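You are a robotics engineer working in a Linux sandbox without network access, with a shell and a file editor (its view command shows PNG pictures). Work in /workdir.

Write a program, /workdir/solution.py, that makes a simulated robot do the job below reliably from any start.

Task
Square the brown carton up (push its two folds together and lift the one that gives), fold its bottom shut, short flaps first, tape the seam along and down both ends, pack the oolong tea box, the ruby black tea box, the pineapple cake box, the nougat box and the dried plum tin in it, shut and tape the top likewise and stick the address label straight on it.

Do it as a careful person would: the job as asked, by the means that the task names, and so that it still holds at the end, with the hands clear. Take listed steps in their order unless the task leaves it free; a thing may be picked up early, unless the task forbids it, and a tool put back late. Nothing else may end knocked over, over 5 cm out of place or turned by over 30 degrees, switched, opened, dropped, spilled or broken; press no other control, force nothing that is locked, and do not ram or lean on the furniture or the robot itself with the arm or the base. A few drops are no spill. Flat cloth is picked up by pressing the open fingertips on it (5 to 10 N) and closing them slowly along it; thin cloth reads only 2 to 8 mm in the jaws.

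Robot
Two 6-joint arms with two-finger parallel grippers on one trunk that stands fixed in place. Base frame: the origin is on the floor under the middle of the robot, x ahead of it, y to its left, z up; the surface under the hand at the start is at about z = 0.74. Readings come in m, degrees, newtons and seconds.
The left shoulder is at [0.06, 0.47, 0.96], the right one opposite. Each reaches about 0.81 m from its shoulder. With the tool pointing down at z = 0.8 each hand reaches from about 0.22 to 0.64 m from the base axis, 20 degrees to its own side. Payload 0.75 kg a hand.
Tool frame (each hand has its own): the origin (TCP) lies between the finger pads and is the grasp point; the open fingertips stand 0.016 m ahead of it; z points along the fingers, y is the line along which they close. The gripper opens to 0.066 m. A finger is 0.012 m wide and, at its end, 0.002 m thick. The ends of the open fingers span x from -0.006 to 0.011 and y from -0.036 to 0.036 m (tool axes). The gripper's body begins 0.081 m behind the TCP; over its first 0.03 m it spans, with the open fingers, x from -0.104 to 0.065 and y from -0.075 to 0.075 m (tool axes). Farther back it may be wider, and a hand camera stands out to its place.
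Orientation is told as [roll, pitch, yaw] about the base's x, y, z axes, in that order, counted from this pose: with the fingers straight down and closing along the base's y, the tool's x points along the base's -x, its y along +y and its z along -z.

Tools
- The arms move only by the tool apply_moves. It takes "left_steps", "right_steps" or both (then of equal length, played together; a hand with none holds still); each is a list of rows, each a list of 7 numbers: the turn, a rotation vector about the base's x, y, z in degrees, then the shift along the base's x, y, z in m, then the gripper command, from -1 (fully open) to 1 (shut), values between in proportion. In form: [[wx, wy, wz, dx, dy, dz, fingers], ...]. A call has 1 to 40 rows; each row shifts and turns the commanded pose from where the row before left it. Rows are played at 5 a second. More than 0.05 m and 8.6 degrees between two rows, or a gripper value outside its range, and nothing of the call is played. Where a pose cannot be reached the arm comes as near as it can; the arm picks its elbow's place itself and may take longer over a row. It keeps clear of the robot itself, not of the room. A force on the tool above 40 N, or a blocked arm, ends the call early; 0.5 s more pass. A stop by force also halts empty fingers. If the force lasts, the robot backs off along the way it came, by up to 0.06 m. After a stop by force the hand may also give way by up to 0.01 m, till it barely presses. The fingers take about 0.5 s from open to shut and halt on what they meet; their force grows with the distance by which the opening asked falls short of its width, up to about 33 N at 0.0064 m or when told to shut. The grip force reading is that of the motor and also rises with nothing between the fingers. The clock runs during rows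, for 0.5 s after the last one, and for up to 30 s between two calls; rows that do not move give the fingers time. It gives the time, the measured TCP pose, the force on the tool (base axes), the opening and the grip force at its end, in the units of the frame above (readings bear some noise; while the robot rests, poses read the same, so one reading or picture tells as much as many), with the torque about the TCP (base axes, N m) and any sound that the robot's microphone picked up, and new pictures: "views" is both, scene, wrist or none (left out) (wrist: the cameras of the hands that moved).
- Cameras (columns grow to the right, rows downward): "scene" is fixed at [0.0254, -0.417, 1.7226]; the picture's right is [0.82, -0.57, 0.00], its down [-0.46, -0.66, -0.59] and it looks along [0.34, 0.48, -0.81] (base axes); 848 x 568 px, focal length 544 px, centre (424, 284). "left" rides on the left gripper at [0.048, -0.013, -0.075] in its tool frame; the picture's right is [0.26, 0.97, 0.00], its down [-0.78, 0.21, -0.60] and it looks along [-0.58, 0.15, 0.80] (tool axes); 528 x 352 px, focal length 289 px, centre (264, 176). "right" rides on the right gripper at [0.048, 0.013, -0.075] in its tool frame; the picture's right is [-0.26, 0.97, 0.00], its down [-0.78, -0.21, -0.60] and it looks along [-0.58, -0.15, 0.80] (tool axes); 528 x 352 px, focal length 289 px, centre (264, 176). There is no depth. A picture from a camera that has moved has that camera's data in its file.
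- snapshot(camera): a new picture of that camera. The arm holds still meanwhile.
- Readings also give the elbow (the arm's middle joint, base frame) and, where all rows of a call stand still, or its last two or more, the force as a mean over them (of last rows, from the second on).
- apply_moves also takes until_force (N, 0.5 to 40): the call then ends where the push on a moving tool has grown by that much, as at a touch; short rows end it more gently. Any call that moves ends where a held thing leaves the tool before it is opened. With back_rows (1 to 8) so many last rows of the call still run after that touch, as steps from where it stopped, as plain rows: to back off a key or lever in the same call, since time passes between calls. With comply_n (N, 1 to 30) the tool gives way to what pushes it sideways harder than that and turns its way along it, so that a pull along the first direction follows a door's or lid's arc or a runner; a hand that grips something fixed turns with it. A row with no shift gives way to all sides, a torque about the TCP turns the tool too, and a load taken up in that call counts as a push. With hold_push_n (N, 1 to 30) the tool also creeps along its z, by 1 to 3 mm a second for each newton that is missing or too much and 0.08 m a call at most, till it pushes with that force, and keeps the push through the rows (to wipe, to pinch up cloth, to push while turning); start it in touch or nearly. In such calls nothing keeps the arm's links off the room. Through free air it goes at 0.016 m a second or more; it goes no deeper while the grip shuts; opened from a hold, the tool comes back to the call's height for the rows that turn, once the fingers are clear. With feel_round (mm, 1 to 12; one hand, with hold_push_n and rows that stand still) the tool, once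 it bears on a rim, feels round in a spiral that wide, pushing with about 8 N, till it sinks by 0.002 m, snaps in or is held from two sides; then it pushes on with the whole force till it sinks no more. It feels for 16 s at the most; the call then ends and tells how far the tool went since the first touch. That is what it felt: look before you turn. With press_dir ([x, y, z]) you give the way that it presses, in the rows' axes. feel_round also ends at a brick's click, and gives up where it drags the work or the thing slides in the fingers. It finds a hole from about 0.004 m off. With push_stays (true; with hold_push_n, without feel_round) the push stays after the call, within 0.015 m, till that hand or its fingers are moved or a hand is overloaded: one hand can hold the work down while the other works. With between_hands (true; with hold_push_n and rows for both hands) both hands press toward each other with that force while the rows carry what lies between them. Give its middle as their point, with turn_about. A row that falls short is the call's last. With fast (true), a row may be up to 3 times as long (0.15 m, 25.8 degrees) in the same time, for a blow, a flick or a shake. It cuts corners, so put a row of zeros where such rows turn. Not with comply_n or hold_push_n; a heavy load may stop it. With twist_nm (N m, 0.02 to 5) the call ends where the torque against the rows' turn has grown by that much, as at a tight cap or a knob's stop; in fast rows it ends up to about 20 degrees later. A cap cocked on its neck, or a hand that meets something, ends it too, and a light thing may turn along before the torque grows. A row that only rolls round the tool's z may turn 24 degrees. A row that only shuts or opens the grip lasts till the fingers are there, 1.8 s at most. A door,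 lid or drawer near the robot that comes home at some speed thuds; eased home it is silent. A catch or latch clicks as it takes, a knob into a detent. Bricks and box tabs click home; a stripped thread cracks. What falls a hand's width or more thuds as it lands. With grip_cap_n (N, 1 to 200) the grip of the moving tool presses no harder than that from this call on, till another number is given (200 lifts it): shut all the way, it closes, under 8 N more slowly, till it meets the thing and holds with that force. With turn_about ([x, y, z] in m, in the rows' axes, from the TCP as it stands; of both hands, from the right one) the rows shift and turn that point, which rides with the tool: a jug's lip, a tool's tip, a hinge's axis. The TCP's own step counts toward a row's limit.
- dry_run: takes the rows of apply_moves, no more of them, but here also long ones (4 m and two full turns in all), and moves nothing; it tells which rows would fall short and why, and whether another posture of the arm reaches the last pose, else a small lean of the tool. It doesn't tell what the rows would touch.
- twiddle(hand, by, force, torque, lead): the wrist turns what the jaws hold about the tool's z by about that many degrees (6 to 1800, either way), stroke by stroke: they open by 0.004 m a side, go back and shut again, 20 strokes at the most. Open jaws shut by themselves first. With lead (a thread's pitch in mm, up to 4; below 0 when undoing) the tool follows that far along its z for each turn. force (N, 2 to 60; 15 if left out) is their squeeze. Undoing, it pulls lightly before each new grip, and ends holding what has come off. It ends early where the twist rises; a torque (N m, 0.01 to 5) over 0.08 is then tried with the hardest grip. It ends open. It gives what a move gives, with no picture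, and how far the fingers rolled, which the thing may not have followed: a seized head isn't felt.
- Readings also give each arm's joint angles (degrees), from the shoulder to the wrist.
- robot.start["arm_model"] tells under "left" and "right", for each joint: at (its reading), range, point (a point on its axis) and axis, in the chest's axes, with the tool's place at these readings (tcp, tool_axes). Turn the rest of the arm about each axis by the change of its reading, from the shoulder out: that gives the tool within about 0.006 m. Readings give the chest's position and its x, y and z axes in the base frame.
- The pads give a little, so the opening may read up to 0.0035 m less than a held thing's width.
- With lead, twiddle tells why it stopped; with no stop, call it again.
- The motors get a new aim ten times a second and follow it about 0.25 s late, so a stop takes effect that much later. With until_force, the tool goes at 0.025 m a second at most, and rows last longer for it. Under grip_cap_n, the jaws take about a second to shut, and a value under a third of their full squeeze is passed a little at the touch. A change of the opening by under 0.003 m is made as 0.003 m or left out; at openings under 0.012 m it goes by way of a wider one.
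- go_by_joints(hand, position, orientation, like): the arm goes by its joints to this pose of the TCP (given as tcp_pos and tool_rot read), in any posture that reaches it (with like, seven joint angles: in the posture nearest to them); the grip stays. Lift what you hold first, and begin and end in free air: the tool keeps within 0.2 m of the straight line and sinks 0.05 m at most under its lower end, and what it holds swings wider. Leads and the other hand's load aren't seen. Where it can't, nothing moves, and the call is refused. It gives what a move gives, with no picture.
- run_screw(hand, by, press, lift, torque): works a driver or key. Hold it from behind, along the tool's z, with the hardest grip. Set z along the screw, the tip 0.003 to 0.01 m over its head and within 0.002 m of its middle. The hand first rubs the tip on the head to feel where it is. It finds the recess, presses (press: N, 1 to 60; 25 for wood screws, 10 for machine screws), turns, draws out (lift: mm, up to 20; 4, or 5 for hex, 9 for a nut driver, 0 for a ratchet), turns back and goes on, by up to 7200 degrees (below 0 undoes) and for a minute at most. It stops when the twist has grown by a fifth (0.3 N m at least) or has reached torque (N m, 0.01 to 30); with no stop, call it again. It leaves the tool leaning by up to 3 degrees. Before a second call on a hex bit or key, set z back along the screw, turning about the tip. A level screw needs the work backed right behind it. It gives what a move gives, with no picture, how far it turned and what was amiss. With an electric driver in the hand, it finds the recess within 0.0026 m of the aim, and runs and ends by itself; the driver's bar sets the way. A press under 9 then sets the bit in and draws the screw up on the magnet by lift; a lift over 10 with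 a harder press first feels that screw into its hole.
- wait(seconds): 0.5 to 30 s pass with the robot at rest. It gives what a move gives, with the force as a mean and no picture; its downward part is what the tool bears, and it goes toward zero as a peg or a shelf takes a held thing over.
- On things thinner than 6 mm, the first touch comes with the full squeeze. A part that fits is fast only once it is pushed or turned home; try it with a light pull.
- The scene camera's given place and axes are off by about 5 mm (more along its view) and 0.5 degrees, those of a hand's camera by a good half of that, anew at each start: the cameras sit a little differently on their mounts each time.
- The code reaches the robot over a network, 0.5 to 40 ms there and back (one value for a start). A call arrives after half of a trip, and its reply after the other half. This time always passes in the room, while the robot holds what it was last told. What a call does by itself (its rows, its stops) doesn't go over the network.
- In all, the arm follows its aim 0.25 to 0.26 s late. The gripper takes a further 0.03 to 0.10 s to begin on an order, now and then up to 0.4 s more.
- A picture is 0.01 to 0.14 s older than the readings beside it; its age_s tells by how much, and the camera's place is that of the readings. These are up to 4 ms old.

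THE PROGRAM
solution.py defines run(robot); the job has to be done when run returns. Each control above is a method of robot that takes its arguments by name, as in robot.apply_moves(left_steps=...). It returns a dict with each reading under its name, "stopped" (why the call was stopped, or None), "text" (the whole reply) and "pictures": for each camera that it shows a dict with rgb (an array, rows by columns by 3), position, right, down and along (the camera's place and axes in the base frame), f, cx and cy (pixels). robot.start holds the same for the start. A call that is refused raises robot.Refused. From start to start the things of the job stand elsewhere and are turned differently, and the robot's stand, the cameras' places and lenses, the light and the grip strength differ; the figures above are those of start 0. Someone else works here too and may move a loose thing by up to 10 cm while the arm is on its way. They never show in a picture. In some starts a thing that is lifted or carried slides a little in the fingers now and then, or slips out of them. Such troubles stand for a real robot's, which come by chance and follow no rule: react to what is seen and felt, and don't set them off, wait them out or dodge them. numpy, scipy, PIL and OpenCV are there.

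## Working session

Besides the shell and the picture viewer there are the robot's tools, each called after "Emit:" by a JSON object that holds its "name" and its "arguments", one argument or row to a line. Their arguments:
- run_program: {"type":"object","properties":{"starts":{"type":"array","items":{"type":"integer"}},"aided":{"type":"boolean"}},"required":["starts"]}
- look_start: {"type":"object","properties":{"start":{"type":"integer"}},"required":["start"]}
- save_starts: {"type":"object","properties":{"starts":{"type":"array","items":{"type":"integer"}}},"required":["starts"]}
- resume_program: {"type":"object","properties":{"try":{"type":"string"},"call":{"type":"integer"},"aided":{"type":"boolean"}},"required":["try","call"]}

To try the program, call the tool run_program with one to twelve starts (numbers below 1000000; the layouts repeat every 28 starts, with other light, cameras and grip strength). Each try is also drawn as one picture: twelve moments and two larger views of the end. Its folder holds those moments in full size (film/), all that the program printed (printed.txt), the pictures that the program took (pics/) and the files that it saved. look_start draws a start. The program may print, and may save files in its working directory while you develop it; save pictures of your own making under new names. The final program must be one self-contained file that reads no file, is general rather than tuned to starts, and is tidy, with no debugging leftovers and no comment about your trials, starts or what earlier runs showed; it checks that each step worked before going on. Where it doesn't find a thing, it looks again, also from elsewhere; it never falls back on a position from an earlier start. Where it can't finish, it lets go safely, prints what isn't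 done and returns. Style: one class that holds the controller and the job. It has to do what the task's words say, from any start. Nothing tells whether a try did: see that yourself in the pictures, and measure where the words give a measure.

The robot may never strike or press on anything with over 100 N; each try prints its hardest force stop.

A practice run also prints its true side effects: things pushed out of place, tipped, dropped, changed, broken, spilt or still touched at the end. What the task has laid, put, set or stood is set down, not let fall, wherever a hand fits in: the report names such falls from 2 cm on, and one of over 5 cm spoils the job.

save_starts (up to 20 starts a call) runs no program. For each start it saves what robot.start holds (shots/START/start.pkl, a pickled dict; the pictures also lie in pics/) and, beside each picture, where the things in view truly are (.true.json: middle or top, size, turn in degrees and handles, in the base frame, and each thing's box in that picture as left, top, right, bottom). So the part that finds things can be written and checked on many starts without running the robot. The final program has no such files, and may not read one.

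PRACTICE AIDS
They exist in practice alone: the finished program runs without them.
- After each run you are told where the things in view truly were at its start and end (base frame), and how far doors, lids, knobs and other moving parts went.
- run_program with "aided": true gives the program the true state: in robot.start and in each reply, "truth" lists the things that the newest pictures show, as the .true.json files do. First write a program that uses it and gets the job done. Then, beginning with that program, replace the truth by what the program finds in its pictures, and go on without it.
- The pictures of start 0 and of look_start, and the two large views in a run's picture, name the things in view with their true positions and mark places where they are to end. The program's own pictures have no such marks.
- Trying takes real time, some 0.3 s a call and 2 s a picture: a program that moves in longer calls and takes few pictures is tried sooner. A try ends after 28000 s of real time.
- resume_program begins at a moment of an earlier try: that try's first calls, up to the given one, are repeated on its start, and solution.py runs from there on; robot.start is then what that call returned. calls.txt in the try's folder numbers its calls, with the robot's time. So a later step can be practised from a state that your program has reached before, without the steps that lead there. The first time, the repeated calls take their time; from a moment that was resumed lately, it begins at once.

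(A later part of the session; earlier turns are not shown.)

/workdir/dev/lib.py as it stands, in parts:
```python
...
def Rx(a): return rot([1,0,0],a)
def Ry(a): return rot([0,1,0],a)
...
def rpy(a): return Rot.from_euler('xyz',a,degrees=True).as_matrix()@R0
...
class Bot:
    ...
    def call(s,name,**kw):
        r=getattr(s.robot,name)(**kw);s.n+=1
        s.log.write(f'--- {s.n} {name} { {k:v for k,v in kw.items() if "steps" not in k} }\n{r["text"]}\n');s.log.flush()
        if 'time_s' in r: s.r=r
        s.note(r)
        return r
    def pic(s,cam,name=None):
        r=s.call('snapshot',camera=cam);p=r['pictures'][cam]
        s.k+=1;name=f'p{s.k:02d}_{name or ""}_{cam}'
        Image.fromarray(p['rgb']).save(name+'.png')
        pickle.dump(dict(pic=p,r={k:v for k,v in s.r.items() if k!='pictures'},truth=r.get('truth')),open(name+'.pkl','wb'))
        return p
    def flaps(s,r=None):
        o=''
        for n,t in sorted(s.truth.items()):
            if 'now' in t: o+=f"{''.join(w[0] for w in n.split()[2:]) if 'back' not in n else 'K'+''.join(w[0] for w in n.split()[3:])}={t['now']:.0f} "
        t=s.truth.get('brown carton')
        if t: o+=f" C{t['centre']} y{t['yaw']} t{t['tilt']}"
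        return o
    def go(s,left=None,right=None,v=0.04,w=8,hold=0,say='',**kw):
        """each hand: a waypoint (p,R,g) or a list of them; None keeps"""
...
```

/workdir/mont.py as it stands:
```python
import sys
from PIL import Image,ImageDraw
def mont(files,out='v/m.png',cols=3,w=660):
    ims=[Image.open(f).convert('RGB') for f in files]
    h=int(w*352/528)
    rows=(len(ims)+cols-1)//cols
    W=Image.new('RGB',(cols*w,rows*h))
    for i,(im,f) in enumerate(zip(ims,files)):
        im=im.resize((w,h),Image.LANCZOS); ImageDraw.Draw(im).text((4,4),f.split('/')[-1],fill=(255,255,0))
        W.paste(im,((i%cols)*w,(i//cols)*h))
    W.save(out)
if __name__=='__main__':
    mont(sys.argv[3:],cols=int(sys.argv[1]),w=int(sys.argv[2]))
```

Emit:
{"name": "run_program", "arguments": {
  "starts": [0],
  "aided": true
}}

```text
start 0: the program ran to its end; ended at 40 s after 43 calls; force stops 0; side effects: none; picture: runs/005_start0/film.png
truly, at the start (base frame, m): brown carton middle [0.47, 0.155, 0.742], turned -90.0 degrees; oolong tea box middle [0.555, 0.452, 0.766], turned -92.0 degrees; brown carton inside top [0.425, 0.155, 0.818], turned -90.0 degrees; ruby black tea box middle [0.551, 0.358, 0.766], turned -92.0 degrees; pineapple cake box middle [0.442, 0.456, 0.764], turned -92.0 degrees; nougat box middle [0.438, 0.362, 0.764], turned -92.0 degrees; dried plum tin middle [0.343, 0.413, 0.766], turned -92.0 degrees; address label middle [0.419, -0.387, 0.815], turned -91.0 degrees; label feeder middle [0.445, -0.388, 0.777], turned -91.0 degrees; white parts board middle [0.455, 0.409, 0.743], turned -92.0 degrees; brown carton left bottom flap middle [0.385, 0.19, 0.748], turned to 0.0 degrees (shut 90.0, open 0.0); brown carton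 front bottom flap middle [0.381, 0.155, 0.742], turned to 0.0 degrees (shut 90.0, open 0.0); brown carton left wall middle [0.47, 0.19, 0.748], turned to 2.0 degrees (shut 90.0, open 0.0); red tape gun middle [0.492, -0.218, 0.769], turned 3.0 degrees; brown carton left top flap middle [0.555, 0.19, 0.748], turned to 0.0 degrees (shut 90.0, open 0.0); brown carton front top flap middle [0.559, 0.155, 0.742], turned to 0.0 degrees (shut 90.0, open 0.0)
truly, at the end (base frame, m): brown carton middle [0.497, 0.177, 0.742], turned -80.0 degrees; oolong tea box middle [0.546, 0.475, 0.766], turned -88.0 degrees; brown carton inside top [0.453, 0.169, 0.818], turned -80.0 degrees; ruby black tea box middle [0.55, 0.381, 0.766], turned -88.0 degrees; pineapple cake box middle [0.433, 0.47, 0.764], turned -88.0 degrees; nougat box middle [0.437, 0.377, 0.764], turned -88.0 degrees; dried plum tin middle [0.338, 0.419, 0.766], turned -88.0 degrees; brown carton left wall middle [0.491, 0.212, 0.748], turned to 2.0 degrees (shut 90.0, open 0.0); brown carton left bottom flap middle [0.407, 0.197, 0.748], turned to 0.2 degrees (shut 90.0, open 0.0); white parts board middle [0.45, 0.424, 0.743], turned -88.0 degrees; brown carton front bottom flap middle [0.409, 0.161, 0.742], turned to 0.2 degrees (shut 90.0, open 0.0); brown carton left top flap middle [0.574, 0.227, 0.748], turned to -0.0 degrees (shut 90.0, open 0.0); red tape gun middle [0.492, -0.218, 0.769], turned 3.0 degrees; brown carton right wall middle [0.53, -0.005, 0.744], turned to 2.0 degrees (shut 90.0, open 0.0); brown carton front top flap middle [0.584, 0.193, 0.742], turned to -0.0 degrees (shut 90.0, open 0.0); brown carton right bottom flap middle [0.446, -0.02, 0.744], turned to -0.0 degrees (shut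 90.0, open 0.0)
truly, parts that move: brown carton left bottom flap turns from 90 (shut) to 0 (open) degrees: 0 at the start, 0 to 0.2 on the way, 0.2 at the end; brown carton front bottom flap turns from 90 (shut) to 0 (open) degrees: 0 at the start, 0 to 0.2 on the way, 0.2 at the end; brown carton left wall turns from 90 (shut) to 0 (open) degrees: 2 at the start, 2 to 2 on the way, 2 at the end; brown carton left top flap turns from 90 (shut) to 0 (open) degrees: 0 at the start, -0.2 to 0 on the way, -0 at the end; brown carton front top flap turns from 90 (shut) to 0 (open) degrees: 0 at the start, 0 to 0 on the way, -0 at the end; brown carton back wall turns from 90 (shut) to 0 (open) degrees: 178 at the start, 178 to 178 on the way, 178 at the end; brown carton back bottom flap turns from 90 (shut) to 0 (open) degrees: 0 at the start, 0 to 0 on the way, 0 at the end; brown carton right wall turns from 90 (shut) to 0 (open) degrees: 2 at the start, 2 to 2 on the way, 2 at the end
now lies on the row's line, as far along as the tool got
SAVED down call 19
[20] 21s  l:[0.4401 0.2712 0.7591] e[0. 3. 3.] r[ 0.  -0.5  0.4] F[-4.8, 2.0, 1.7] w0.0 r:[ 0.4388 -0.1133  0.7606] e[-1. -5.  4.] r[-0.6 -0.3 -0.3] F[-3.5, -3.8, 1.7] w0.0  
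Kbf=0 Kw=178 fbf=0 ftf=0 lbf=0 ltf=0 lw=2 rbf=-0 rw=2  C[0.47, 0.155, 0.742] y-90.0 t0
[23] 23s  r:[ 0.4439 -0.1035  0.7602] e[  4. -13.   4.] r[-1.1 -0.3 -0.5] F[-4.4, -10.7, 4.7] w0.0  
Kbf=0 Kw=178 fbf=0 ftf=0 lbf=0 ltf=0 lw=2 rbf=-0 rw=2  C[0.472, 0.158, 0.742] y-90.0 t0
[26] 24s a15 r:[ 0.437  -0.1026  0.767 ] e[ -3. -17. -22.] r[-2.9  1.6 -0.5] F[-1.2, -5.8, -2.7] w0.0  
Kbf=0 Kw=178 fbf=0 ftf=0 lbf=0 ltf=0 lw=2 rbf=-0 rw=2  C[0.47, 0.158, 0.744] y-91.0 t1
[28] 26s a30 r:[ 0.4437 -0.0974  0.7921] e[  4. -25. -27.] r[-4.2  1.5 -0.7] F[-0.9, -14.5, -3.1] w0.0  
Kbf=0 Kw=178 fbf=0 ftf=0 lbf=0 ltf=0 lw=2 rbf=-0 rw=2  C[0.473, 0.163, 0.751] y-90.0 t5
[30] 27s a45 r:[ 0.4597 -0.0844  0.8254] e[ 20. -34. -19.] r[-4.2  0.3 -1.4] F[5.2, -21.2, 3.7] w0.0  
Kbf=0 Kw=178 fbf=0 ftf=0 lbf=0 ltf=0 lw=2 rbf=-0 rw=2  C[0.48, 0.175, 0.763] y-88.0 t11
[32] 29s a60 r:[ 0.4827 -0.0742  0.8512] e[ 43. -52. -13.] r[-3.  -0.7 -5.6] F[6.3, -29.0, 6.1] w0.0  
Kbf=0 Kw=178 fbf=0 ftf=0 lbf=0 ltf=0 lw=2 rbf=-0 rw=2  C[0.488, 0.183, 0.771] y-84.0 t15
[34] 31s a75 r:[ 0.5026 -0.0624  0.8786] e[ 63. -40.  14.] r[ 4.8 -2.5 -6.6] F[0.6, 0.7, -0.9] w0.0  stops so far: 1 | stopped in row 4 (right hand): the arm was blocked (hand on something outside); the commanded pose is now the measured one
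Kbf=0 Kw=178 fbf=0 ftf=0 lbf=0 ltf=-0 lw=2 rbf=-0 rw=2  C[0.495, 0.19, 0.779] y-80.0 t20
[36] 33s a90 r:[0.5036 0.0009 0.8957] e[ 64. -44.  15.] r[ 4.4  0.3 -7.7] F[-4.4, -4.8, 0.9] w0.0  stops so far: 1
Kbf=0 Kw=178 fbf=0 ftf=0 lbf=0 ltf=-0 lw=2 rbf=-0 rw=2  C[0.499, 0.203, 0.798] y-77.0 t31
[38] 34s a105 r:[0.5029 0.0359 0.8906] e[ 63. -44.  14.] r[ 4.4  0.8 -7.7] F[-4.3, -3.8, 2.5] w0.0  stops so far: 1
Kbf=0 Kw=178 fbf=0 ftf=0 lbf=0 ltf=-0 lw=2 rbf=0 rtf=-0 rw=2  C[0.499, 0.204, 0.801] y-77.0 t33
[40] 36s a120 r:[0.5234 0.0562 0.8954] e[ 83. -56.  31.] r[  6.    1.7 -10. ] F[-2.3, -16.9, 10.3] w0.0  stops so far: 1
Kbf=0 Ktf=0 Kw=178 fbf=0 ftf=0 lbf=0 ltf=-0 lw=2 rbf=-1 rtf=-0 rw=2  C[0.505, 0.213, 0.803] y-74.0 t34
SAVED sq call 41
[42] 40s  r:[ 0.4992 -0.1069  0.8673] e[ 59. -39.   3.] r[ 4.2  3.1 -7.3] F[5.0, 1.6, -3.6] w0.0  stops so far: 1
Kbf=0 Ktf=0 Kw=178 fbf=0 ftf=-0 lbf=0 ltf=-0 lw=2 rbf=-0 rtf=-0 rw=2  C[0.497, 0.177, 0.742] y-80.0 t0
```

```bash
cd /workdir; d=$(ls -d runs/* | tail -1); cut -c1-260 $d/printed.txt; python3 mont.py 3 600 $d/p*.png
```

```text
[1] 2s  l:[0.4351 0.2869 0.8986] e[-5.  2. -1.] r[0.4 0.4 0.1] F[-5.0, 0.5, -0.2] w0.0 r:[ 0.4341 -0.1365  0.8967] e[-6. -7. -3.] r[-0.9  0.1 -0.2] F[-4.1, -3.6, 0.0] w0.0  
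[2] 3s [0, 0, -0.03] r:[ 0.4377 -0.1333  0.8728] e[-2. -3.  3.] r[-0.4 -0.6 -0.3] F[1.4, 1.2, 2.7] w0.0  
[3] 4s [0, 0, 0] r:[ 0.4379 -0.1333  0.8718] e[-2. -3.  2.] r[-0.4 -0.6 -0.3] F[1.4, 0.2, 2.1] w0.0  
[4] 5s [0, 0, 0.005] r:[ 0.4365 -0.1343  0.8712] e[-4. -4. -4.] r[-0.7 -0.2 -0.2] F[-2.5, -1.6, 0.2] w0.0  
[5] 5s [0, 0, 0.005] r:[ 0.4354 -0.1347  0.8722] e[-5. -5. -8.] r[-1.   0.3 -0.2] F[-2.7, -2.0, -1.6] w0.0  
[6] 6s [0, 0, 0.01] r:[ 0.4355 -0.1346  0.8762] e[ -5.  -5. -14.] r[-1.5  0.8  0. ] F[-1.9, -1.8, -2.9] w0.0  
[7] 7s [0, 0, 0] r:[ 0.4357 -0.1345  0.8765] e[ -4.  -5. -14.] r[-1.5  0.8  0. ] F[-1.5, -1.5, -2.6] w0.0  
[8] 8s [0, 0, 0.02] r:[ 0.4357 -0.1343  0.8901] e[ -4.  -4. -20.] r[-1.9  1.3 -0. ] F[0.5, -1.1, -3.4] w0.0  
[9] 8s [0, 0, 0] r:[ 0.436  -0.1342  0.8913] e[ -4.  -4. -19.] r[-1.9  1.3 -0. ] F[-0.6, 0.1, -2.8] w0.0  
[10] 9s [0, 0, -0.005] r:[ 0.4374 -0.1332  0.892 ] e[ -3.  -3. -13.] r[-1.6  0.9 -0.1] F[3.8, 2.0, -0.6] w0.0  
[11] 10s [0, 0, -0.005] r:[ 0.4388 -0.1323  0.8913] e[-1. -2. -9.] r[-1.2  0.4 -0.1] F[4.3, 2.3, 0.3] w0.0  
[12] 10s [0, 0, -0.01] r:[ 0.4388 -0.1323  0.8876] e[-1. -2. -2.] r[-0.8 -0.1 -0.3] F[1.8, 1.7, 0.3] w0.0  
[13] 11s [0, 0.005, 0] r:[ 0.437  -0.1301  0.8873] e[-3. -5. -3.] r[-0.8 -0.1 -0.2] F[-3.2, -3.5, -0.2] w0.0  
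[14] 12s [0, 0.01, 0] r:[ 0.4387 -0.1188  0.8892] e[-1. -4. -1.] r[-0.6 -0.2 -0.2] F[-4.2, -4.3, -0.3] w0.0  
[15] 12s [0, -0.005, 0] r:[ 0.4398 -0.1192  0.8894] e[-0.  1. -1.] r[-0.6 -0.3 -0.1] F[1.2, 2.2, 2.4] w0.0  
[16] 13s [0, -0.01, 0] r:[ 0.438  -0.131   0.8782] e[ -2.  -1. -12.] r[-1.4  0.6 -0. ] F[4.0, 3.8, -0.3] w0.0  
[17] 15s  l:[0.4394 0.2816 0.786 ] e[-1.  2.  6.] r[ 0.  -0.3  0.4] F[1.2, 0.2, 1.9] w0.0 r:[ 0.4397 -0.1284  0.7812] e[-0. -3.  1.] r[-0.4 -0.6 -0.5] F[0.5, 0.1, 0.9] w0.0  
[18] 17s  r:[ 0.4382 -0.1294  0.7561] e[-2. -4.  0.] r[-0.8 -0.1 -0.1] F[-0.5, -1.3, 0.9] w0.0  stopped in row 7 (right hand): the force on the tool changed by as much as was asked; the commanded pose now lies on the row's line, as far along as the tool got
[19] 19s  l:[0.4406 0.2816 0.7559] e[1. 2. 0.] r[-0.1 -0.8  0.3] F[0.6, 0.8, 3.5] w0.0  stopped in row 8 (left hand): the force on the tool changed by as much as was asked; the commanded pose now lies on the row's line, as far along as the tool got
SAVED down call 19
[20] 21s  l:[0.4401 0.2712 0.7591] e[0. 3. 3.] r[ 0.  -0.5  0.4] F[-4.8, 2.0, 1.7] w0.0 r:[ 0.4388 -0.1133  0.7606] e[-1. -5.  4.] r[-0.6 -0.3 -0.3] F[-3.5, -3.8, 1.7] w0.0  
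Kbf=0 Kw=178 fbf=0 ftf=0 lbf=0 ltf=0 lw=2 rbf=-0 rw=2  C[0.47, 0.155, 0.742] y-90.0 t0
[23] 23s  r:[ 0.4439 -0.1035  0.7602] e[  4. -13.   4.] r[-1.1 -0.3 -0.5] F[-4.4, -10.7, 4.7] w0.0  
Kbf=0 Kw=178 fbf=0 ftf=0 lbf=0 ltf=0 lw=2 rbf=-0 rw=2  C[0.472, 0.158, 0.742] y-90.0 t0
[26] 24s a15 r:[ 0.437  -0.1026  0.767 ] e[ -3. -17. -22.] r[-2.9  1.6 -0.5] F[-1.2, -5.8, -2.7] w0.0  
Kbf=0 Kw=178 fbf=0 ftf=0 lbf=0 ltf=0 lw=2 rbf=-0 rw=2  C[0.47, 0.158, 0.744] y-91.0 t1
[28] 26s a30 r:[ 0.4437 -0.0974  0.7921] e[  4. -25. -27.] r[-4.2  1.5 -0.7] F[-0.9, -14.5, -3.1] w0.0  
Kbf=0 Kw=178 fbf=0 ftf=0 lbf=0 ltf=0 lw=2 rbf=-0 rw=2  C[0.473, 0.163, 0.751] y-90.0 t5
[30] 27s a45 r:[ 0.4597 -0.0844  0.8254] e[ 20. -34. -19.] r[-4.2  0.3 -1.4] F[5.2, -21.2, 3.7] w0.0  
Kbf=0 Kw=178 fbf=0 ftf=0 lbf=0 ltf=0 lw=2 rbf=-0 rw=2  C[0.48, 0.175, 0.763] y-88.0 t11
[32] 29s a60 r:[ 0.4827 -0.0742  0.8512] e[ 43. -52. -13.] r[-3.  -0.7 -5.6] F[6.3, -29.0, 6.1] w0.0  
Kbf=0 Kw=178 fbf=0 ftf=0 lbf=0 ltf=0 lw=2 rbf=-0 rw=2  C[0.488, 0.183, 0.771] y-84.0 t15
[34] 31s a75 r:[ 0.5026 -0.0624  0.8786] e[ 63. -40.  14.] r[ 4.8 -2.5 -6.6] F[0.6, 0.7, -0.9] w0.0  stops so far: 1 | stopped in row 4 (right hand): the arm was blocked (hand on something outside); the commanded pose is now the measured one
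Kbf=0 Kw=178 fbf=0 ftf=0 lbf=0 ltf=-0 lw=2 rbf=-0 rw=2  C[0.495, 0.19, 0.779] y-80.0 t20
[36] 33s a90 r:[0.5036 0.0009 0.8957] e[ 64. -44.  15.] r[ 4.4  0.3 -7.7] F[-4.4, -4.8, 0.9] w0.0  stops so far: 1
Kbf=0 Kw=178 fbf=0 ftf=0 lbf=0 ltf=-0 lw=2 rbf=-0 rw=2  C[0.499, 0.203, 0.798] y-77.0 t31
[38] 34s a105 r:[0.5029 0.0359 0.8906] e[ 63. -44.  14.] r[ 4.4  0.8 -7.7] F[-4.3, -3.8, 2.5] w0.0  stops so far: 1
Kbf=0 Kw=178 fbf=0 ftf=0 lbf=0 ltf=-0 lw=2 rbf=0 rtf=-0 rw=2  C[0.499, 0.204, 0.801] y-77.0 t33
[40] 36s a120 r:[0.5234 0.0562 0.8954] e[ 83. -56.  31.] r[  6.    1.7 -10. ] F[-2.3, -16.9, 10.3] w0.0  stops so far: 1
Kbf=0 Ktf=0 Kw=178 fbf=0 ftf=0 lbf=0 ltf=-0 lw=2 rbf=-1 rtf=-0 rw=2  C[0.505, 0.213, 0.803] y-74.0 t34
SAVED sq call 41
[42] 40s  r:[ 0.4992 -0.1069  0.8673] e[ 59. -39.   3.] r[ 4.2  3.1 -7.3] F[5.0, 1.6, -3.6] w0.0  stops so far: 1
Kbf=0 Ktf=0 Kw=178 fbf=0 ftf=-0 lbf=0 ltf=-0 lw=2 rbf=-0 rtf=-0 rw=2  C[0.497, 0.177, 0.742] y-80.0 t0
```

View /workdir/v/m.png

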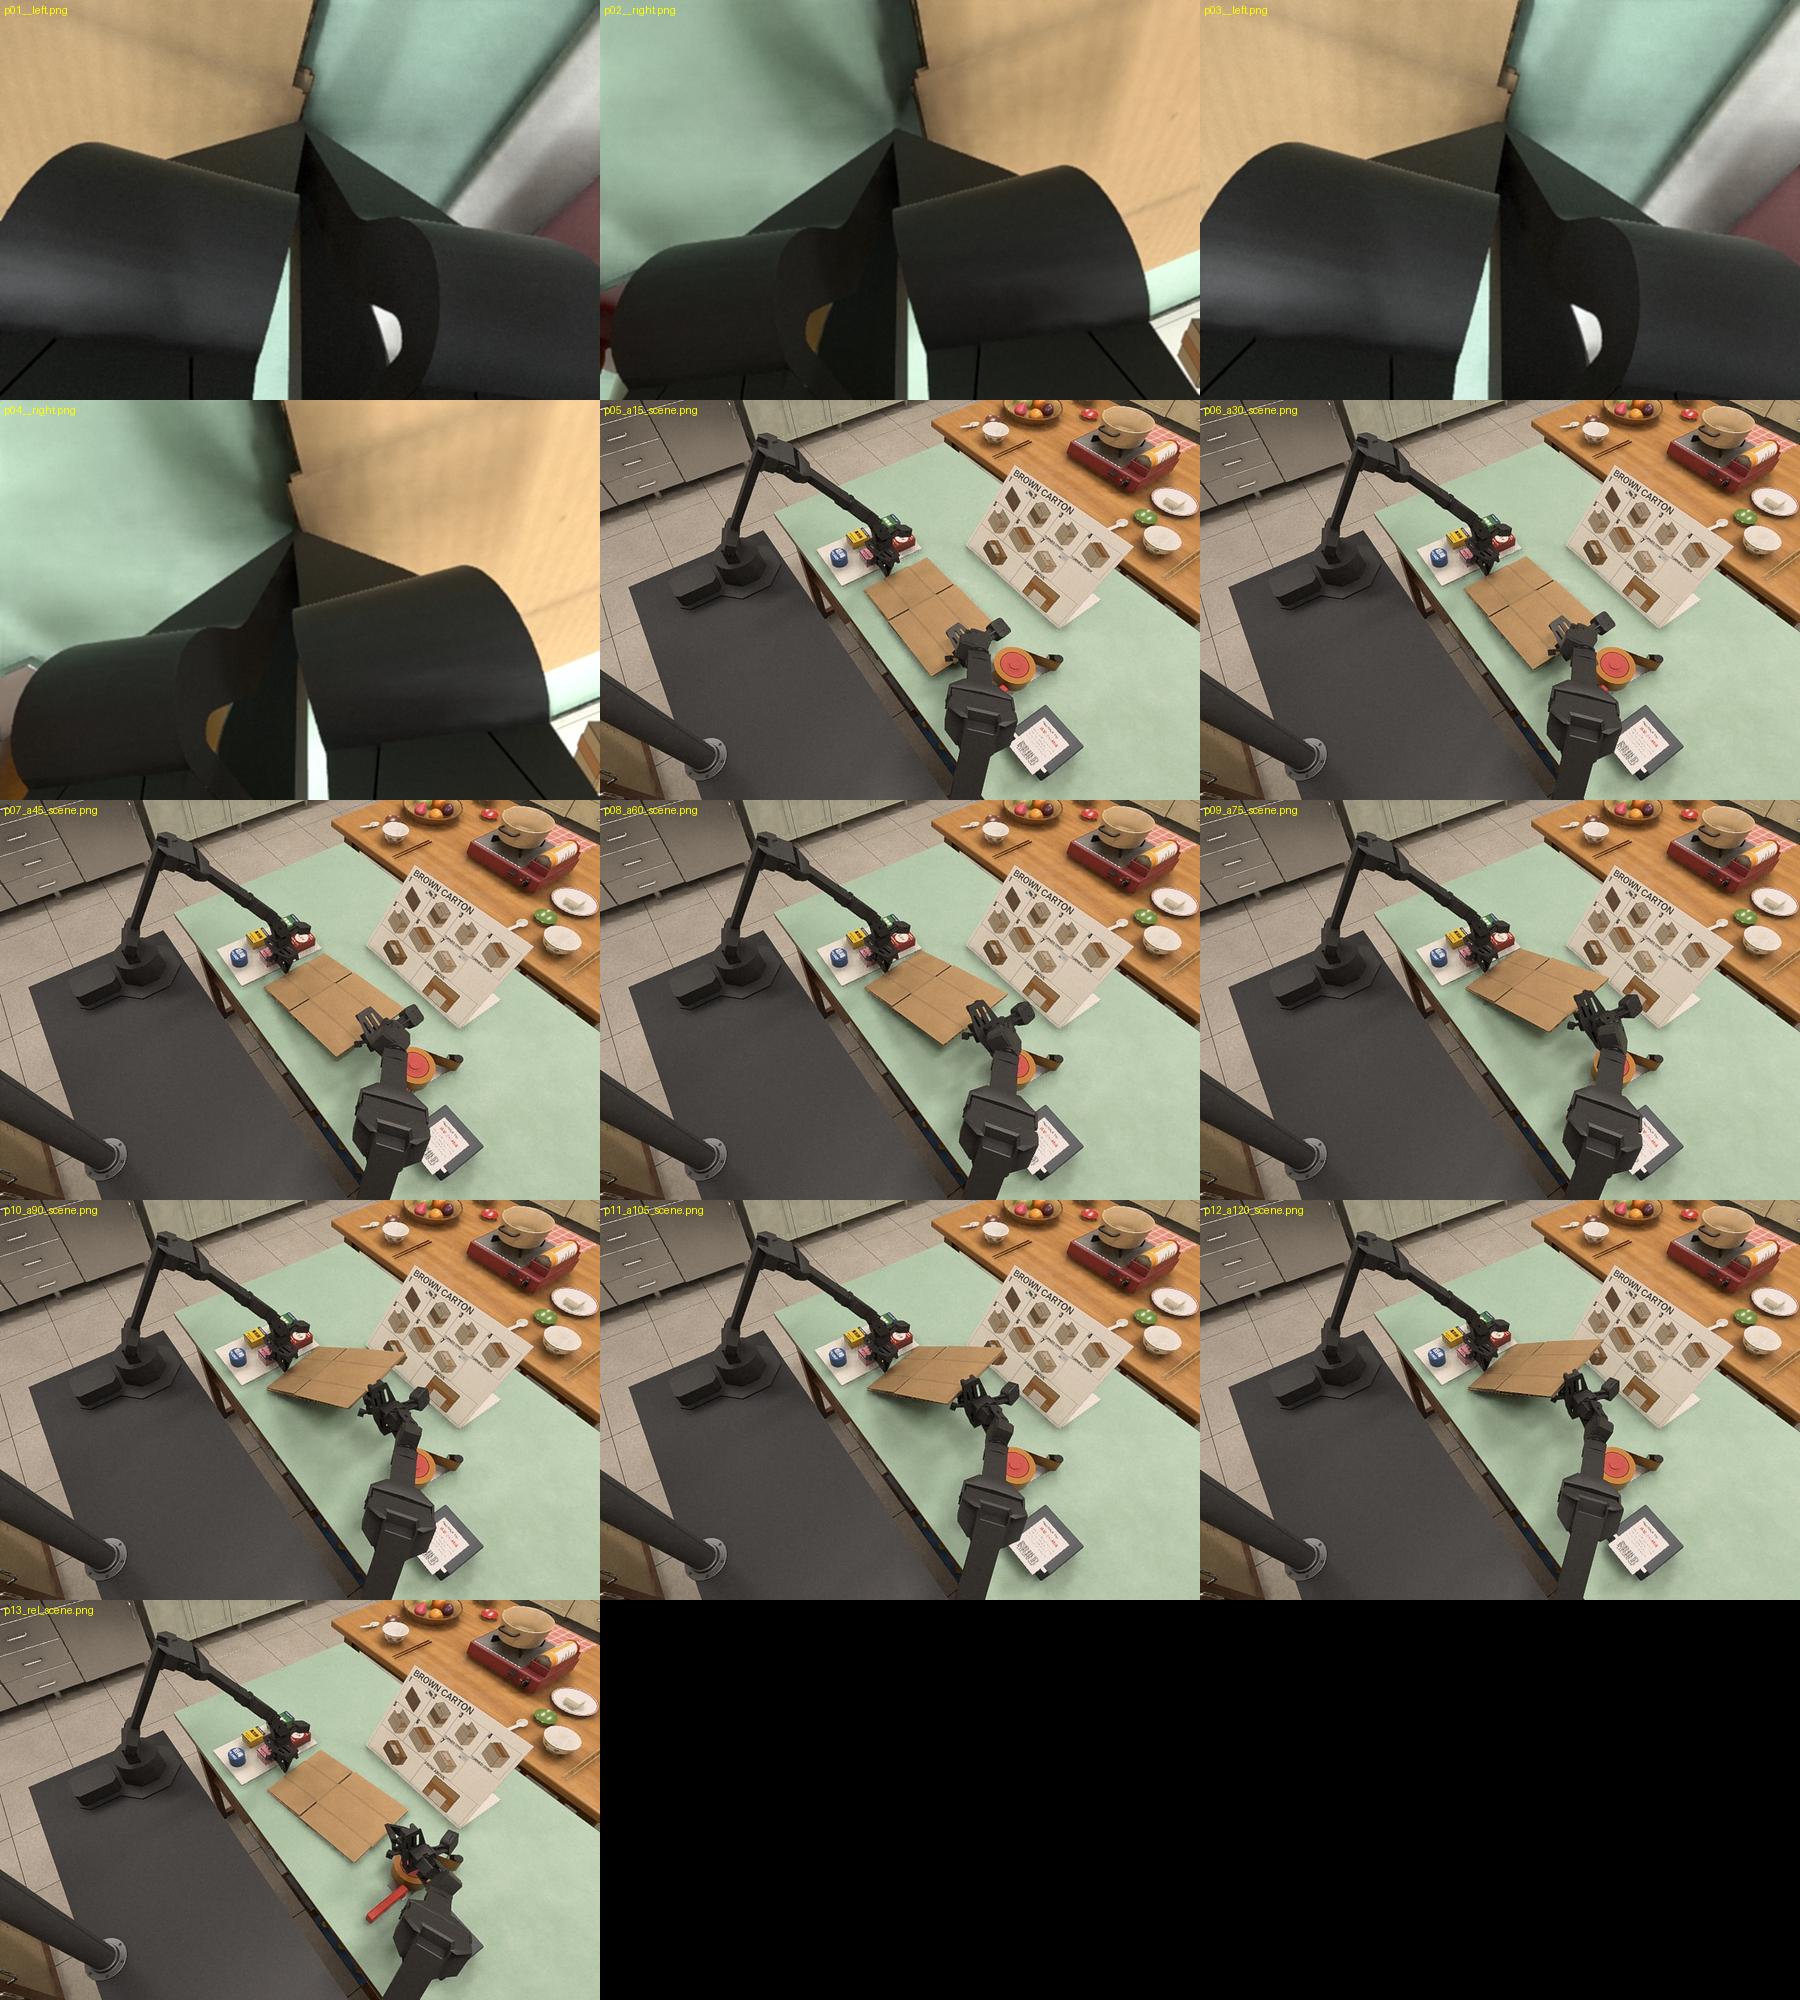

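```bash
cd /workdir; sed -i "s/={t\['now'\]:.0f} /={t['now']:.1f} /" dev/lib.py; cat > last.sh <<'EOF'
#!/bin/bash
# usage: last.sh cols w  -> print + montage of newest run
cd /workdir; d=$(ls -d runs/* | tail -1); echo $d; cut -c1-${CW:-250} $d/printed.txt | sed 's/the force on the tool changed by as much.*/TOUCH/'; ls $d/p[0-9]*.png >/dev/null 2>&1 && python3 mont.py ${1:-3} ${2:-500} $d/p[0-9]*.png
EOF
chmod +x last.sh; cat > solution.py <<'EOF'
import sys; sys.path.insert(0,'/workdir/dev')
from lib import *
def run(robot):
    b=Bot(robot)
    for (al,ar,yl,yr) in ((0,0,0,0),(-30,0,0,0),(-12,12,90,90)):
        RL=Rx(al)@rpy([0,0,-yl]);RR=Ry(-10)@Rx(ar)@rpy([0,0,-yr])
        b.go(right=([0.46,-0.125,0.86],RR,1),left=([0.46,0.285,0.86],RL,1))
        b.pic('scene');c=b.truth['brown carton']['centre'];print(b.flaps())
        x=c[0];yL=c[1]+0.11;yR=c[1]-0.26
        b.go(right=([x,yR-0.015,0.775],RR),left=([x,yL+0.018,0.775],RL),hold=2)
        b.go(right=([x,yR-0.015,0.745],RR),left=([x,yL+0.018,0.745],RL),hold=1,v=0.01)
        for k in (0.0,0.012,0.024,0.033):
            b.go(right=([x,yR+k,0.745],RR),left=([x,yL+0.004-k,0.745],RL),hold=1,v=0.005)
            b.call('snapshot',camera='left');print(b.flaps())
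        b.pic('left');b.pic('right')
        b.go(right=([x,yR-0.015,0.75],RR),left=([x,yL+0.015,0.75],RL),v=0.01)
        b.go(right=([x,yR-0.015,0.86],RR),left=([x,yL+0.015,0.86],RL))
EOF
```

```text
(no output)
```

Emit:
{"name": "run_program", "arguments": {
  "starts": [0],
  "aided": true
}}

```text
start 0: the program ran to its end; ended at 40 s after 48 calls; force stops 1, the hardest at 40 N; side effects: none; picture: runs/006_start0/film.png
truly, at the start (base frame, m): brown carton middle [0.47, 0.155, 0.742], turned -90.0 degrees; oolong tea box middle [0.555, 0.452, 0.766], turned -92.0 degrees; brown carton inside top [0.425, 0.155, 0.818], turned -90.0 degrees; ruby black tea box middle [0.551, 0.358, 0.766], turned -92.0 degrees; pineapple cake box middle [0.442, 0.456, 0.764], turned -92.0 degrees; nougat box middle [0.438, 0.362, 0.764], turned -92.0 degrees; dried plum tin middle [0.343, 0.413, 0.766], turned -92.0 degrees; address label middle [0.419, -0.387, 0.815], turned -91.0 degrees; label feeder middle [0.445, -0.388, 0.777], turned -91.0 degrees; white parts board middle [0.455, 0.409, 0.743], turned -92.0 degrees; brown carton left bottom flap middle [0.385, 0.19, 0.748], turned to 0.0 degrees (shut 90.0, open 0.0); brown carton front bottom flap middle [0.381, 0.155, 0.742], turned to 0.0 degrees (shut 90.0, open 0.0); brown carton left wall middle [0.47, 0.19, 0.748], turned to 2.0 degrees (shut 90.0, open 0.0); red tape gun middle [0.492, -0.218, 0.769], turned 3.0 degrees; brown carton left top flap middle [0.555, 0.19, 0.748], turned to 0.0 degrees (shut 90.0, open 0.0); brown carton front top flap middle [0.559, 0.155, 0.742], turned to 0.0 degrees (shut 90.0, open 0.0)
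truly, at the end (base frame, m): brown carton middle [0.488, 0.16, 0.742], turned -89.0 degrees; oolong tea box middle [0.555, 0.452, 0.766], turned -92.0 degrees; brown carton inside top [0.443, 0.159, 0.818], turned -89.0 degrees; ruby black tea box middle [0.551, 0.358, 0.766], turned -92.0 degrees; pineapple cake box middle [0.442, 0.456, 0.764], turned -92.0 degrees; nougat box middle [0.438, 0.362, 0.764], turned -92.0 degrees; dried plum tin middle [0.343, 0.413, 0.766], turned -92.0 degrees; address label middle [0.419, -0.387, 0.815], turned -91.0 degrees; red tape gun middle [0.492, -0.218, 0.769], turned 3.0 degrees; brown carton left wall middle [0.487, 0.195, 0.748], turned to 2.0 degrees (shut 90.0, open 0.0); brown carton left top flap middle [0.572, 0.197, 0.748], turned to 0.0 degrees (shut 90.0, open 0.0); brown carton left bottom flap middle [0.402, 0.193, 0.748], turned to 0.0 degrees (shut 90.0, open 0.0); white parts board middle [0.455, 0.409, 0.743], turned -92.0 degrees; brown carton back wall middle [0.491, 0.01, 0.751], turned to 178.0 degrees (shut 90.0, open 0.0); brown carton back bottom flap middle [0.403, 0.008, 0.751], turned to 0.0 degrees (shut 90.0, open 0.0); brown carton front top flap middle [0.576, 0.162, 0.742], turned to 0.0 degrees (shut 90.0, open 0.0)
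truly, parts that move: brown carton left bottom flap turns from 90 (shut) to 0 (open) degrees: 0 at the start, 0 to 0 on the way, 0 at the end; brown carton front bottom flap turns from 90 (shut) to 0 (open) degrees: 0 at the start, 0 to 0 on the way, 0 at the end; brown carton left wall turns from 90 (shut) to 0 (open) degrees: 2 at the start, 2 to 2 on the way, 2 at the end; brown carton left top flap turns from 90 (shut) to 0 (open) degrees: 0 at the start, 0 to 0 on the way, 0 at the end; brown carton front top flap turns from 90 (shut) to 0 (open) degrees: 0 at the start, 0 to 0 on the way, 0 at the end; brown carton back wall turns from 90 (shut) to 0 (open) degrees: 178 at the start, 178 to 178 on the way, 178 at the end; brown carton back bottom flap turns from 90 (shut) to 0 (open) degrees: 0 at the start, 0 to 0 on the way, 0 at the end; brown carton back top flap turns from 90 (shut) to 0 (open) degrees: 0 at the start, 0 to 0 on the way, 0 at the end
-4.] r[-2.2  0.2 -0.6] F[0.1, -1.4, -2.7] w0.0  stops so far: 1, the hardest at 40 N
[33] 29s  l:[0.4649 0.2941 0.8626] e[5. 9. 3.] r[-0.5  2.3  0.9] F[5.3, -1.4, -1.2] w0.0 r:[ 0.465  -0.1265  0.8611] e[ 5. -2.  1.] r[-3.7  2.1 -0. ] F[5.5, 4.1, -1.1] w0.0  stops so far: 1, the hardest at 40 N
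Kbf=0.0 Ktf=0.0 Kw=178.0 fbf=0.0 ftf=0.0 lbf=0.0 ltf=0.0 lw=2.0  C[0.483, 0.156, 0.742] y-89.0 t0
[35] 31s  l:[0.4828 0.2941 0.7888] e[-0. 10. 14.] r[-0.8  1.1  0.1] F[-5.3, 0.8, 0.8] w0.0 r:[ 0.4855 -0.1206  0.7936] e[ 3. -2. 19.] r[-2.7  1.  -0.4] F[-5.5, -3.5, 0.9] w0.0  stops so far: 1, the hardest at 40 N
[36] 32s  l:[0.4845 0.2936 0.7613] e[ 2. 10. 16.] r[-0.9  0.9  0.3] F[-2.6, 0.7, 1.6] w0.0 r:[ 0.4885 -0.119   0.7661] e[ 6.  0. 21.] r[-2.2  0.4 -0.5] F[1.2, 0.2, 2.2] w0.0  stops so far: 1, the hardest at 40 N
[37] 34s  l:[0.4845 0.2802 0.7601] e[ 2. 10. 15.] r[-1.   0.9  0.3] F[-5.8, 1.8, 2.9] w0.0 r:[ 0.4897 -0.1087  0.7622] e[ 7. -5. 17.] r[-2.4  0.7 -0.6] F[-4.9, -5.5, 0.9] w0.0  stops so far: 1, the hardest at 40 N
Kbf=0.0 Ktf=0.0 Kw=178.0 fbf=0.0 ftf=0.0 lbf=0.0 ltf=0.0 lw=2.0  C[0.483, 0.159, 0.742] y-89.0 t0
[39] 35s  l:[0.487  0.2784 0.7597] e[ 4. 20. 15.] r[-0.5  0.8  0.9] F[-6.2, 9.3, 1.5] w0.0 r:[ 0.4944 -0.1054  0.7615] e[ 11. -13.  16.] r[-3.1  0.8 -1. ] F[-6.4, -11.7, 2.7] w0.0  stops so far: 1, the hardest at 40 N
Kbf=0.0 Ktf=0.0 Kw=178.0 fbf=0.0 ftf=0.0 lbf=0.0 ltf=0.0 lw=2.0  C[0.484, 0.162, 0.742] y-89.0 t0
[41] 36s  l:[0.4921 0.2791 0.7583] e[ 9. 33. 13.] r[0.3 0.9 1.6] F[-7.7, 18.5, 6.0] w0.0 r:[ 0.5008 -0.1041  0.7619] e[ 18. -24.  17.] r[-3.9  0.7 -1.6] F[-8.2, -20.9, 8.7] w0.0  stops so far: 1, the hardest at 40 N
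Kbf=0.0 Ktf=0.0 Kw=178.0 fbf=0.0 ftf=0.0 lbf=0.0 ltf=0.0 lw=2.0  C[0.489, 0.163, 0.742] y-89.0 t0
[43] 38s  l:[0.4943 0.2799 0.7589] e[11. 43. 14.] r[0.7 0.9 2.3] F[-8.9, 25.4, 6.8] w0.0 r:[ 0.5068 -0.1032  0.7618] e[ 24. -32.  17.] r[-4.6  0.5 -2. ] F[-10.1, -27.8, 10.2] w0.0  stops so far: 1, the hardest at 40 N
Kbf=0.0 Ktf=0.0 Kw=178.0 fbf=0.0 ftf=0.0 lbf=0.0 ltf=0.0 lw=2.0  C[0.492, 0.163, 0.742] y-89.0 t0
[47] 39s  l:[0.4844 0.2837 0.7574] e[1. 3. 7.] r[-1.   1.5  0.1] F[5.4, -5.8, 0.4] w0.0 r:[ 0.4865 -0.1185  0.7553] e[4. 1. 5.] r[-3.1  1.7 -0.3] F[5.2, 6.4, -0.6] w0.0  stops so far: 1, the hardest at 40 N
[48] 40s  l:[0.4849 0.2891 0.8582] e[ 2.  8. -2.] r[-0.5  2.5  0.1] F[-0.9, -0.1, -2.3] w0.0 r:[ 0.4872 -0.121   0.858 ] e[ 4. -2. -2.] r[-3.7  2.4 -0.2] F[0.1, 0.9, -2.7] w0.0  stops so far: 1, the hardest at 40 N
```

```bash
/workdir/last.sh 3 500
```

```text
runs/006_start0
[1] 2s  l:[0.4555 0.2888 0.8592] e[-5.  4. -1.] r[0.1 0.2 0.1] F[-4.8, 1.5, 0.1] w0.0 r:[ 0.4551 -0.1306  0.8569] e[-5. -6. -3.] r[-0.6  0.1 -0.1] F[-4.6, -4.6, -0.3] w0.0  
Kbf=0.0 Kw=178.0 fbf=0.0 ftf=0.0 lbf=0.0 ltf=0.0 lw=2.0  C[0.47, 0.155, 0.742] y-90.0 t0
[3] 4s  l:[0.4685 0.2832 0.7769] e[-1.  0.  2.] r[-0.2 -0.5 -0. ] F[2.1, -0.5, 1.5] w0.0 r:[ 0.4648 -0.1226  0.7734] e[-5. -3. -2.] r[-0.9  0.2  0.1] F[-4.8, -4.0, 2.1] w0.0  
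[4] 6s  l:[0.4681 0.2839 0.7557] e[-2.  1. 11.] r[-0.1 -0.3 -0.1] F[-11.7, 5.7, 21.8] w0.0 r:[ 0.4664 -0.1217  0.7568] e[-4. -2. 12.] r[-0.7 -0.2  0.2] F[-12.3, -10.3, 17.7] w0.0  
[5] 7s  l:[0.4701 0.2818 0.7558] e[ 0. 13. 11.] r[0.5 0.1 0.2] F[-18.6, 16.2, 26.5] w0.0 r:[ 0.4728 -0.1133  0.7569] e[ 3. -8. 12.] r[-0.8 -0.6 -0.1] F[-11.5, -13.7, 18.6] w0.0  
Kbf=0.0 Ktf=0.0 Kw=178.0 fbf=0.0 ftf=0.0 lbf=0.0 ltf=0.0 lw=2.0  C[0.47, 0.155, 0.742] y-90.0 t0
[7] 8s  l:[0.472  0.277  0.7558] e[ 2.  8. 11.] r[ 0.7 -0.1  0.3] F[-0.5, -0.7, 2.7] w0.0004 r:[ 0.4753 -0.1066  0.7572] e[ 5. -2. 12.] r[-0.9 -0.9 -0.3] F[3.8, 4.8, 5.6] w0.0  stops so far: 1, the hardest at 40 N | stopped in row 4 (left hand): the 
Kbf=0.0 Ktf=0.0 Kw=178.0 fbf=0.0 ftf=0.0 lbf=0.0 ltf=0.0 lw=2.0  C[0.47, 0.156, 0.742] y-90.0 t0
[9] 10s  l:[0.477  0.2736 0.7583] e[ 7. 29. 13.] r[1.9 0.2 1.1] F[-5.0, 15.6, 4.1] w0.0 r:[ 0.4849 -0.1016  0.761 ] e[ 15. -21.  16.] r[-2.5 -1.1 -0.8] F[-7.3, -19.4, 5.9] w0.0  stops so far: 1, the hardest at 40 N
Kbf=0.0 Ktf=0.0 Kw=178.0 fbf=0.0 ftf=0.0 lbf=0.0 ltf=0.0 lw=2.0  C[0.47, 0.156, 0.742] y-90.0 t0
[11] 11s  l:[0.4794 0.2742 0.7581] e[ 9. 38. 13.] r[2.4 0.2 1.3] F[-8.9, 23.4, 7.9] w0.0 r:[ 0.4898 -0.1012  0.761 ] e[ 20. -29.  16.] r[-3.2 -1.2 -1.1] F[-7.7, -24.5, 6.6] w0.0  stops so far: 1, the hardest at 40 N
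Kbf=0.0 Ktf=0.0 Kw=178.0 fbf=0.0 ftf=0.0 lbf=0.0 ltf=0.0 lw=2.0  C[0.47, 0.156, 0.742] y-90.0 t0
[15] 13s  l:[0.4714 0.2842 0.756 ] e[1. 4. 6.] r[0.6 0.3 0.3] F[4.7, -4.9, 1.4] w0.0 r:[ 0.4717 -0.1186  0.7573] e[2. 1. 7.] r[-1.  -0.7 -0.3] F[5.5, 7.8, 0.6] w0.0  stops so far: 1, the hardest at 40 N
[16] 14s  l:[0.4711 0.2878 0.8556] e[ 1.  8. -4.] r[1.2 1.4 0.6] F[-0.3, 0.4, -2.2] w0.0 r:[ 0.4728 -0.1237  0.8594] e[ 3. -4. -1.] r[-2.1  0.2 -0.4] F[0.6, -0.2, -2.8] w0.0  stops so far: 1, the hardest at 40 N
[17] 15s  l:[0.4631 0.2913 0.8624] e[3. 6. 2.] r[1.5 1.3 0.5] F[6.9, -1.3, -0.6] w0.0 r:[ 0.4674 -0.1282  0.8603] e[ 7. -3.  0.] r[-1.9  0.1 -0.3] F[5.9, 5.2, -0.3] w0.0  stops so far: 1, the hardest at 40 N
Kbf=0.0 Ktf=0.0 Kw=178.0 fbf=0.0 ftf=0.0 lbf=0.0 ltf=0.0 lw=2.0  C[0.47, 0.156, 0.742] y-90.0 t0
[19] 17s  l:[0.472  0.2904 0.7912] e[ 2.  6. 16.] r[ 0.5 -0.1  0.9] F[-2.8, 0.6, 1.9] w0.0 r:[ 0.4761 -0.1208  0.7967] e[ 6. -2. 22.] r[-0.5 -1.4 -0.1] F[0.0, -0.1, 1.3] w0.0  stops so far: 1, the hardest at 40 N
[20] 18s  l:[0.4716 0.2913 0.7613] e[ 2.  7. 16.] r[ 0.5 -0.1  0.9] F[-3.3, 0.4, 1.3] w0.0 r:[ 0.4765 -0.1208  0.7648] e[ 7. -2. 20.] r[-0.6 -1.2 -0.2] F[-2.5, -1.2, 2.1] w0.0  stops so far: 1, the hardest at 40 N
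[21] 20s  l:[0.4709 0.2802 0.7591] e[ 1. 10. 14.] r[0.6 0.  1. ] F[-4.4, 1.5, 2.7] w0.0 r:[ 0.4772 -0.1082  0.763 ] e[ 7. -4. 18.] r[-0.7 -1.2 -0.3] F[-4.4, -5.2, 0.5] w0.0  stops so far: 1, the hardest at 40 N
Kbf=0.0 Ktf=0.0 Kw=178.0 fbf=0.0 ftf=0.0 lbf=0.0 ltf=0.0 lw=2.0  C[0.476, 0.156, 0.742] y-90.0 t0
[23] 21s  l:[0.4743 0.2738 0.7594] e[ 4. 16. 14.] r[ 0.8 -0.1  1.5] F[-5.9, 8.7, 4.0] w0.0 r:[ 0.479  -0.1018  0.7629] e[  9. -10.  18.] r[-1.2 -1.2 -0.6] F[-6.4, -11.3, 5.3] w0.0  stops so far: 1, the hardest at 40 N
Kbf=0.0 Ktf=0.0 Kw=178.0 fbf=0.0 ftf=0.0 lbf=0.0 ltf=0.0 lw=2.0  C[0.479, 0.157, 0.742] y-90.0 t0
[25] 22s  l:[0.4776 0.2748 0.7584] e[ 8. 29. 13.] r[ 1.2 -0.2  1.9] F[-7.1, 17.0, 6.6] w0.0 r:[ 0.4853 -0.1004  0.7636] e[ 15. -20.  19.] r[-2.5 -1.3 -0.8] F[-8.1, -20.8, 8.0] w0.0  stops so far: 1, the hardest at 40 N
Kbf=0.0 Ktf=0.0 Kw=178.0 fbf=0.0 ftf=0.0 lbf=0.0 ltf=0.0 lw=2.0  C[0.483, 0.158, 0.742] y-89.0 t0
[27] 24s  l:[0.4809 0.2747 0.7583] e[11. 38. 13.] r[ 1.5 -0.5  2.4] F[-9.2, 25.5, 9.5] w0.0 r:[ 0.491  -0.1     0.7638] e[ 21. -29.  19.] r[-3.2 -1.4 -1.2] F[-8.4, -27.3, 10.0] w0.0  stops so far: 1, the hardest at 40 N
Kbf=0.0 Ktf=0.0 Kw=178.0 fbf=0.0 ftf=0.0 lbf=0.0 ltf=0.0 lw=2.0  C[0.487, 0.159, 0.742] y-89.0 t0
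[31] 25s  l:[0.4709 0.285  0.7563] e[1. 4. 6.] r[0.4 0.9 1. ] F[4.4, -3.7, -0.6] w0.0 r:[ 0.472  -0.1174  0.7573] e[2. 2. 7.] r[-1.1 -0.6 -0.2] F[5.3, 6.8, 0.3] w0.0  stops so far: 1, the hardest at 40 N
[32] 26s  l:[0.469  0.2881 0.8576] e[-1.  7. -2.] r[0.8 1.8 1. ] F[-1.4, 0.4, -1.9] w0.0 r:[ 0.4724 -0.122   0.856 ] e[ 2. -3. -4.] r[-2.2  0.2 -0.6] F[0.1, -1.4, -2.7] w0.0  stops so far: 1, the hardest at 40 N
[33] 29s  l:[0.4649 0.2941 0.8626] e[5. 9. 3.] r[-0.5  2.3  0.9] F[5.3, -1.4, -1.2] w0.0 r:[ 0.465  -0.1265  0.8611] e[ 5. -2.  1.] r[-3.7  2.1 -0. ] F[5.5, 4.1, -1.1] w0.0  stops so far: 1, the hardest at 40 N
Kbf=0.0 Ktf=0.0 Kw=178.0 fbf=0.0 ftf=0.0 lbf=0.0 ltf=0.0 lw=2.0  C[0.483, 0.156, 0.742] y-89.0 t0
[35] 31s  l:[0.4828 0.2941 0.7888] e[-0. 10. 14.] r[-0.8  1.1  0.1] F[-5.3, 0.8, 0.8] w0.0 r:[ 0.4855 -0.1206  0.7936] e[ 3. -2. 19.] r[-2.7  1.  -0.4] F[-5.5, -3.5, 0.9] w0.0  stops so far: 1, the hardest at 40 N
[36] 32s  l:[0.4845 0.2936 0.7613] e[ 2. 10. 16.] r[-0.9  0.9  0.3] F[-2.6, 0.7, 1.6] w0.0 r:[ 0.4885 -0.119   0.7661] e[ 6.  0. 21.] r[-2.2  0.4 -0.5] F[1.2, 0.2, 2.2] w0.0  stops so far: 1, the hardest at 40 N
[37] 34s  l:[0.4845 0.2802 0.7601] e[ 2. 10. 15.] r[-1.   0.9  0.3] F[-5.8, 1.8, 2.9] w0.0 r:[ 0.4897 -0.1087  0.7622] e[ 7. -5. 17.] r[-2.4  0.7 -0.6] F[-4.9, -5.5, 0.9] w0.0  stops so far: 1, the hardest at 40 N
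Kbf=0.0 Ktf=0.0 Kw=178.0 fbf=0.0 ftf=0.0 lbf=0.0 ltf=0.0 lw=2.0  C[0.483, 0.159, 0.742] y-89.0 t0
[39] 35s  l:[0.487  0.2784 0.7597] e[ 4. 20. 15.] r[-0.5  0.8  0.9] F[-6.2, 9.3, 1.5] w0.0 r:[ 0.4944 -0.1054  0.7615] e[ 11. -13.  16.] r[-3.1  0.8 -1. ] F[-6.4, -11.7, 2.7] w0.0  stops so far: 1, the hardest at 40 N
Kbf=0.0 Ktf=0.0 Kw=178.0 fbf=0.0 ftf=0.0 lbf=0.0 ltf=0.0 lw=2.0  C[0.484, 0.162, 0.742] y-89.0 t0
[41] 36s  l:[0.4921 0.2791 0.7583] e[ 9. 33. 13.] r[0.3 0.9 1.6] F[-7.7, 18.5, 6.0] w0.0 r:[ 0.5008 -0.1041  0.7619] e[ 18. -24.  17.] r[-3.9  0.7 -1.6] F[-8.2, -20.9, 8.7] w0.0  stops so far: 1, the hardest at 40 N
Kbf=0.0 Ktf=0.0 Kw=178.0 fbf=0.0 ftf=0.0 lbf=0.0 ltf=0.0 lw=2.0  C[0.489, 0.163, 0.742] y-89.0 t0
[43] 38s  l:[0.4943 0.2799 0.7589] e[11. 43. 14.] r[0.7 0.9 2.3] F[-8.9, 25.4, 6.8] w0.0 r:[ 0.5068 -0.1032  0.7618] e[ 24. -32.  17.] r[-4.6  0.5 -2. ] F[-10.1, -27.8, 10.2] w0.0  stops so far: 1, the hardest at 40 N
Kbf=0.0 Ktf=0.0 Kw=178.0 fbf=0.0 ftf=0.0 lbf=0.0 ltf=0.0 lw=2.0  C[0.492, 0.163, 0.742] y-89.0 t0
[47] 39s  l:[0.4844 0.2837 0.7574] e[1. 3. 7.] r[-1.   1.5  0.1] F[5.4, -5.8, 0.4] w0.0 r:[ 0.4865 -0.1185  0.7553] e[4. 1. 5.] r[-3.1  1.7 -0.3] F[5.2, 6.4, -0.6] w0.0  stops so far: 1, the hardest at 40 N
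[48] 40s  l:[0.4849 0.2891 0.8582] e[ 2.  8. -2.] r[-0.5  2.5  0.1] F[-0.9, -0.1, -2.3] w0.0 r:[ 0.4872 -0.121   0.858 ] e[ 4. -2. -2.] r[-3.7  2.4 -0.2] F[0.1, 0.9, -2.7] w0.0  stops so far: 1, the hardest at 40 N
```

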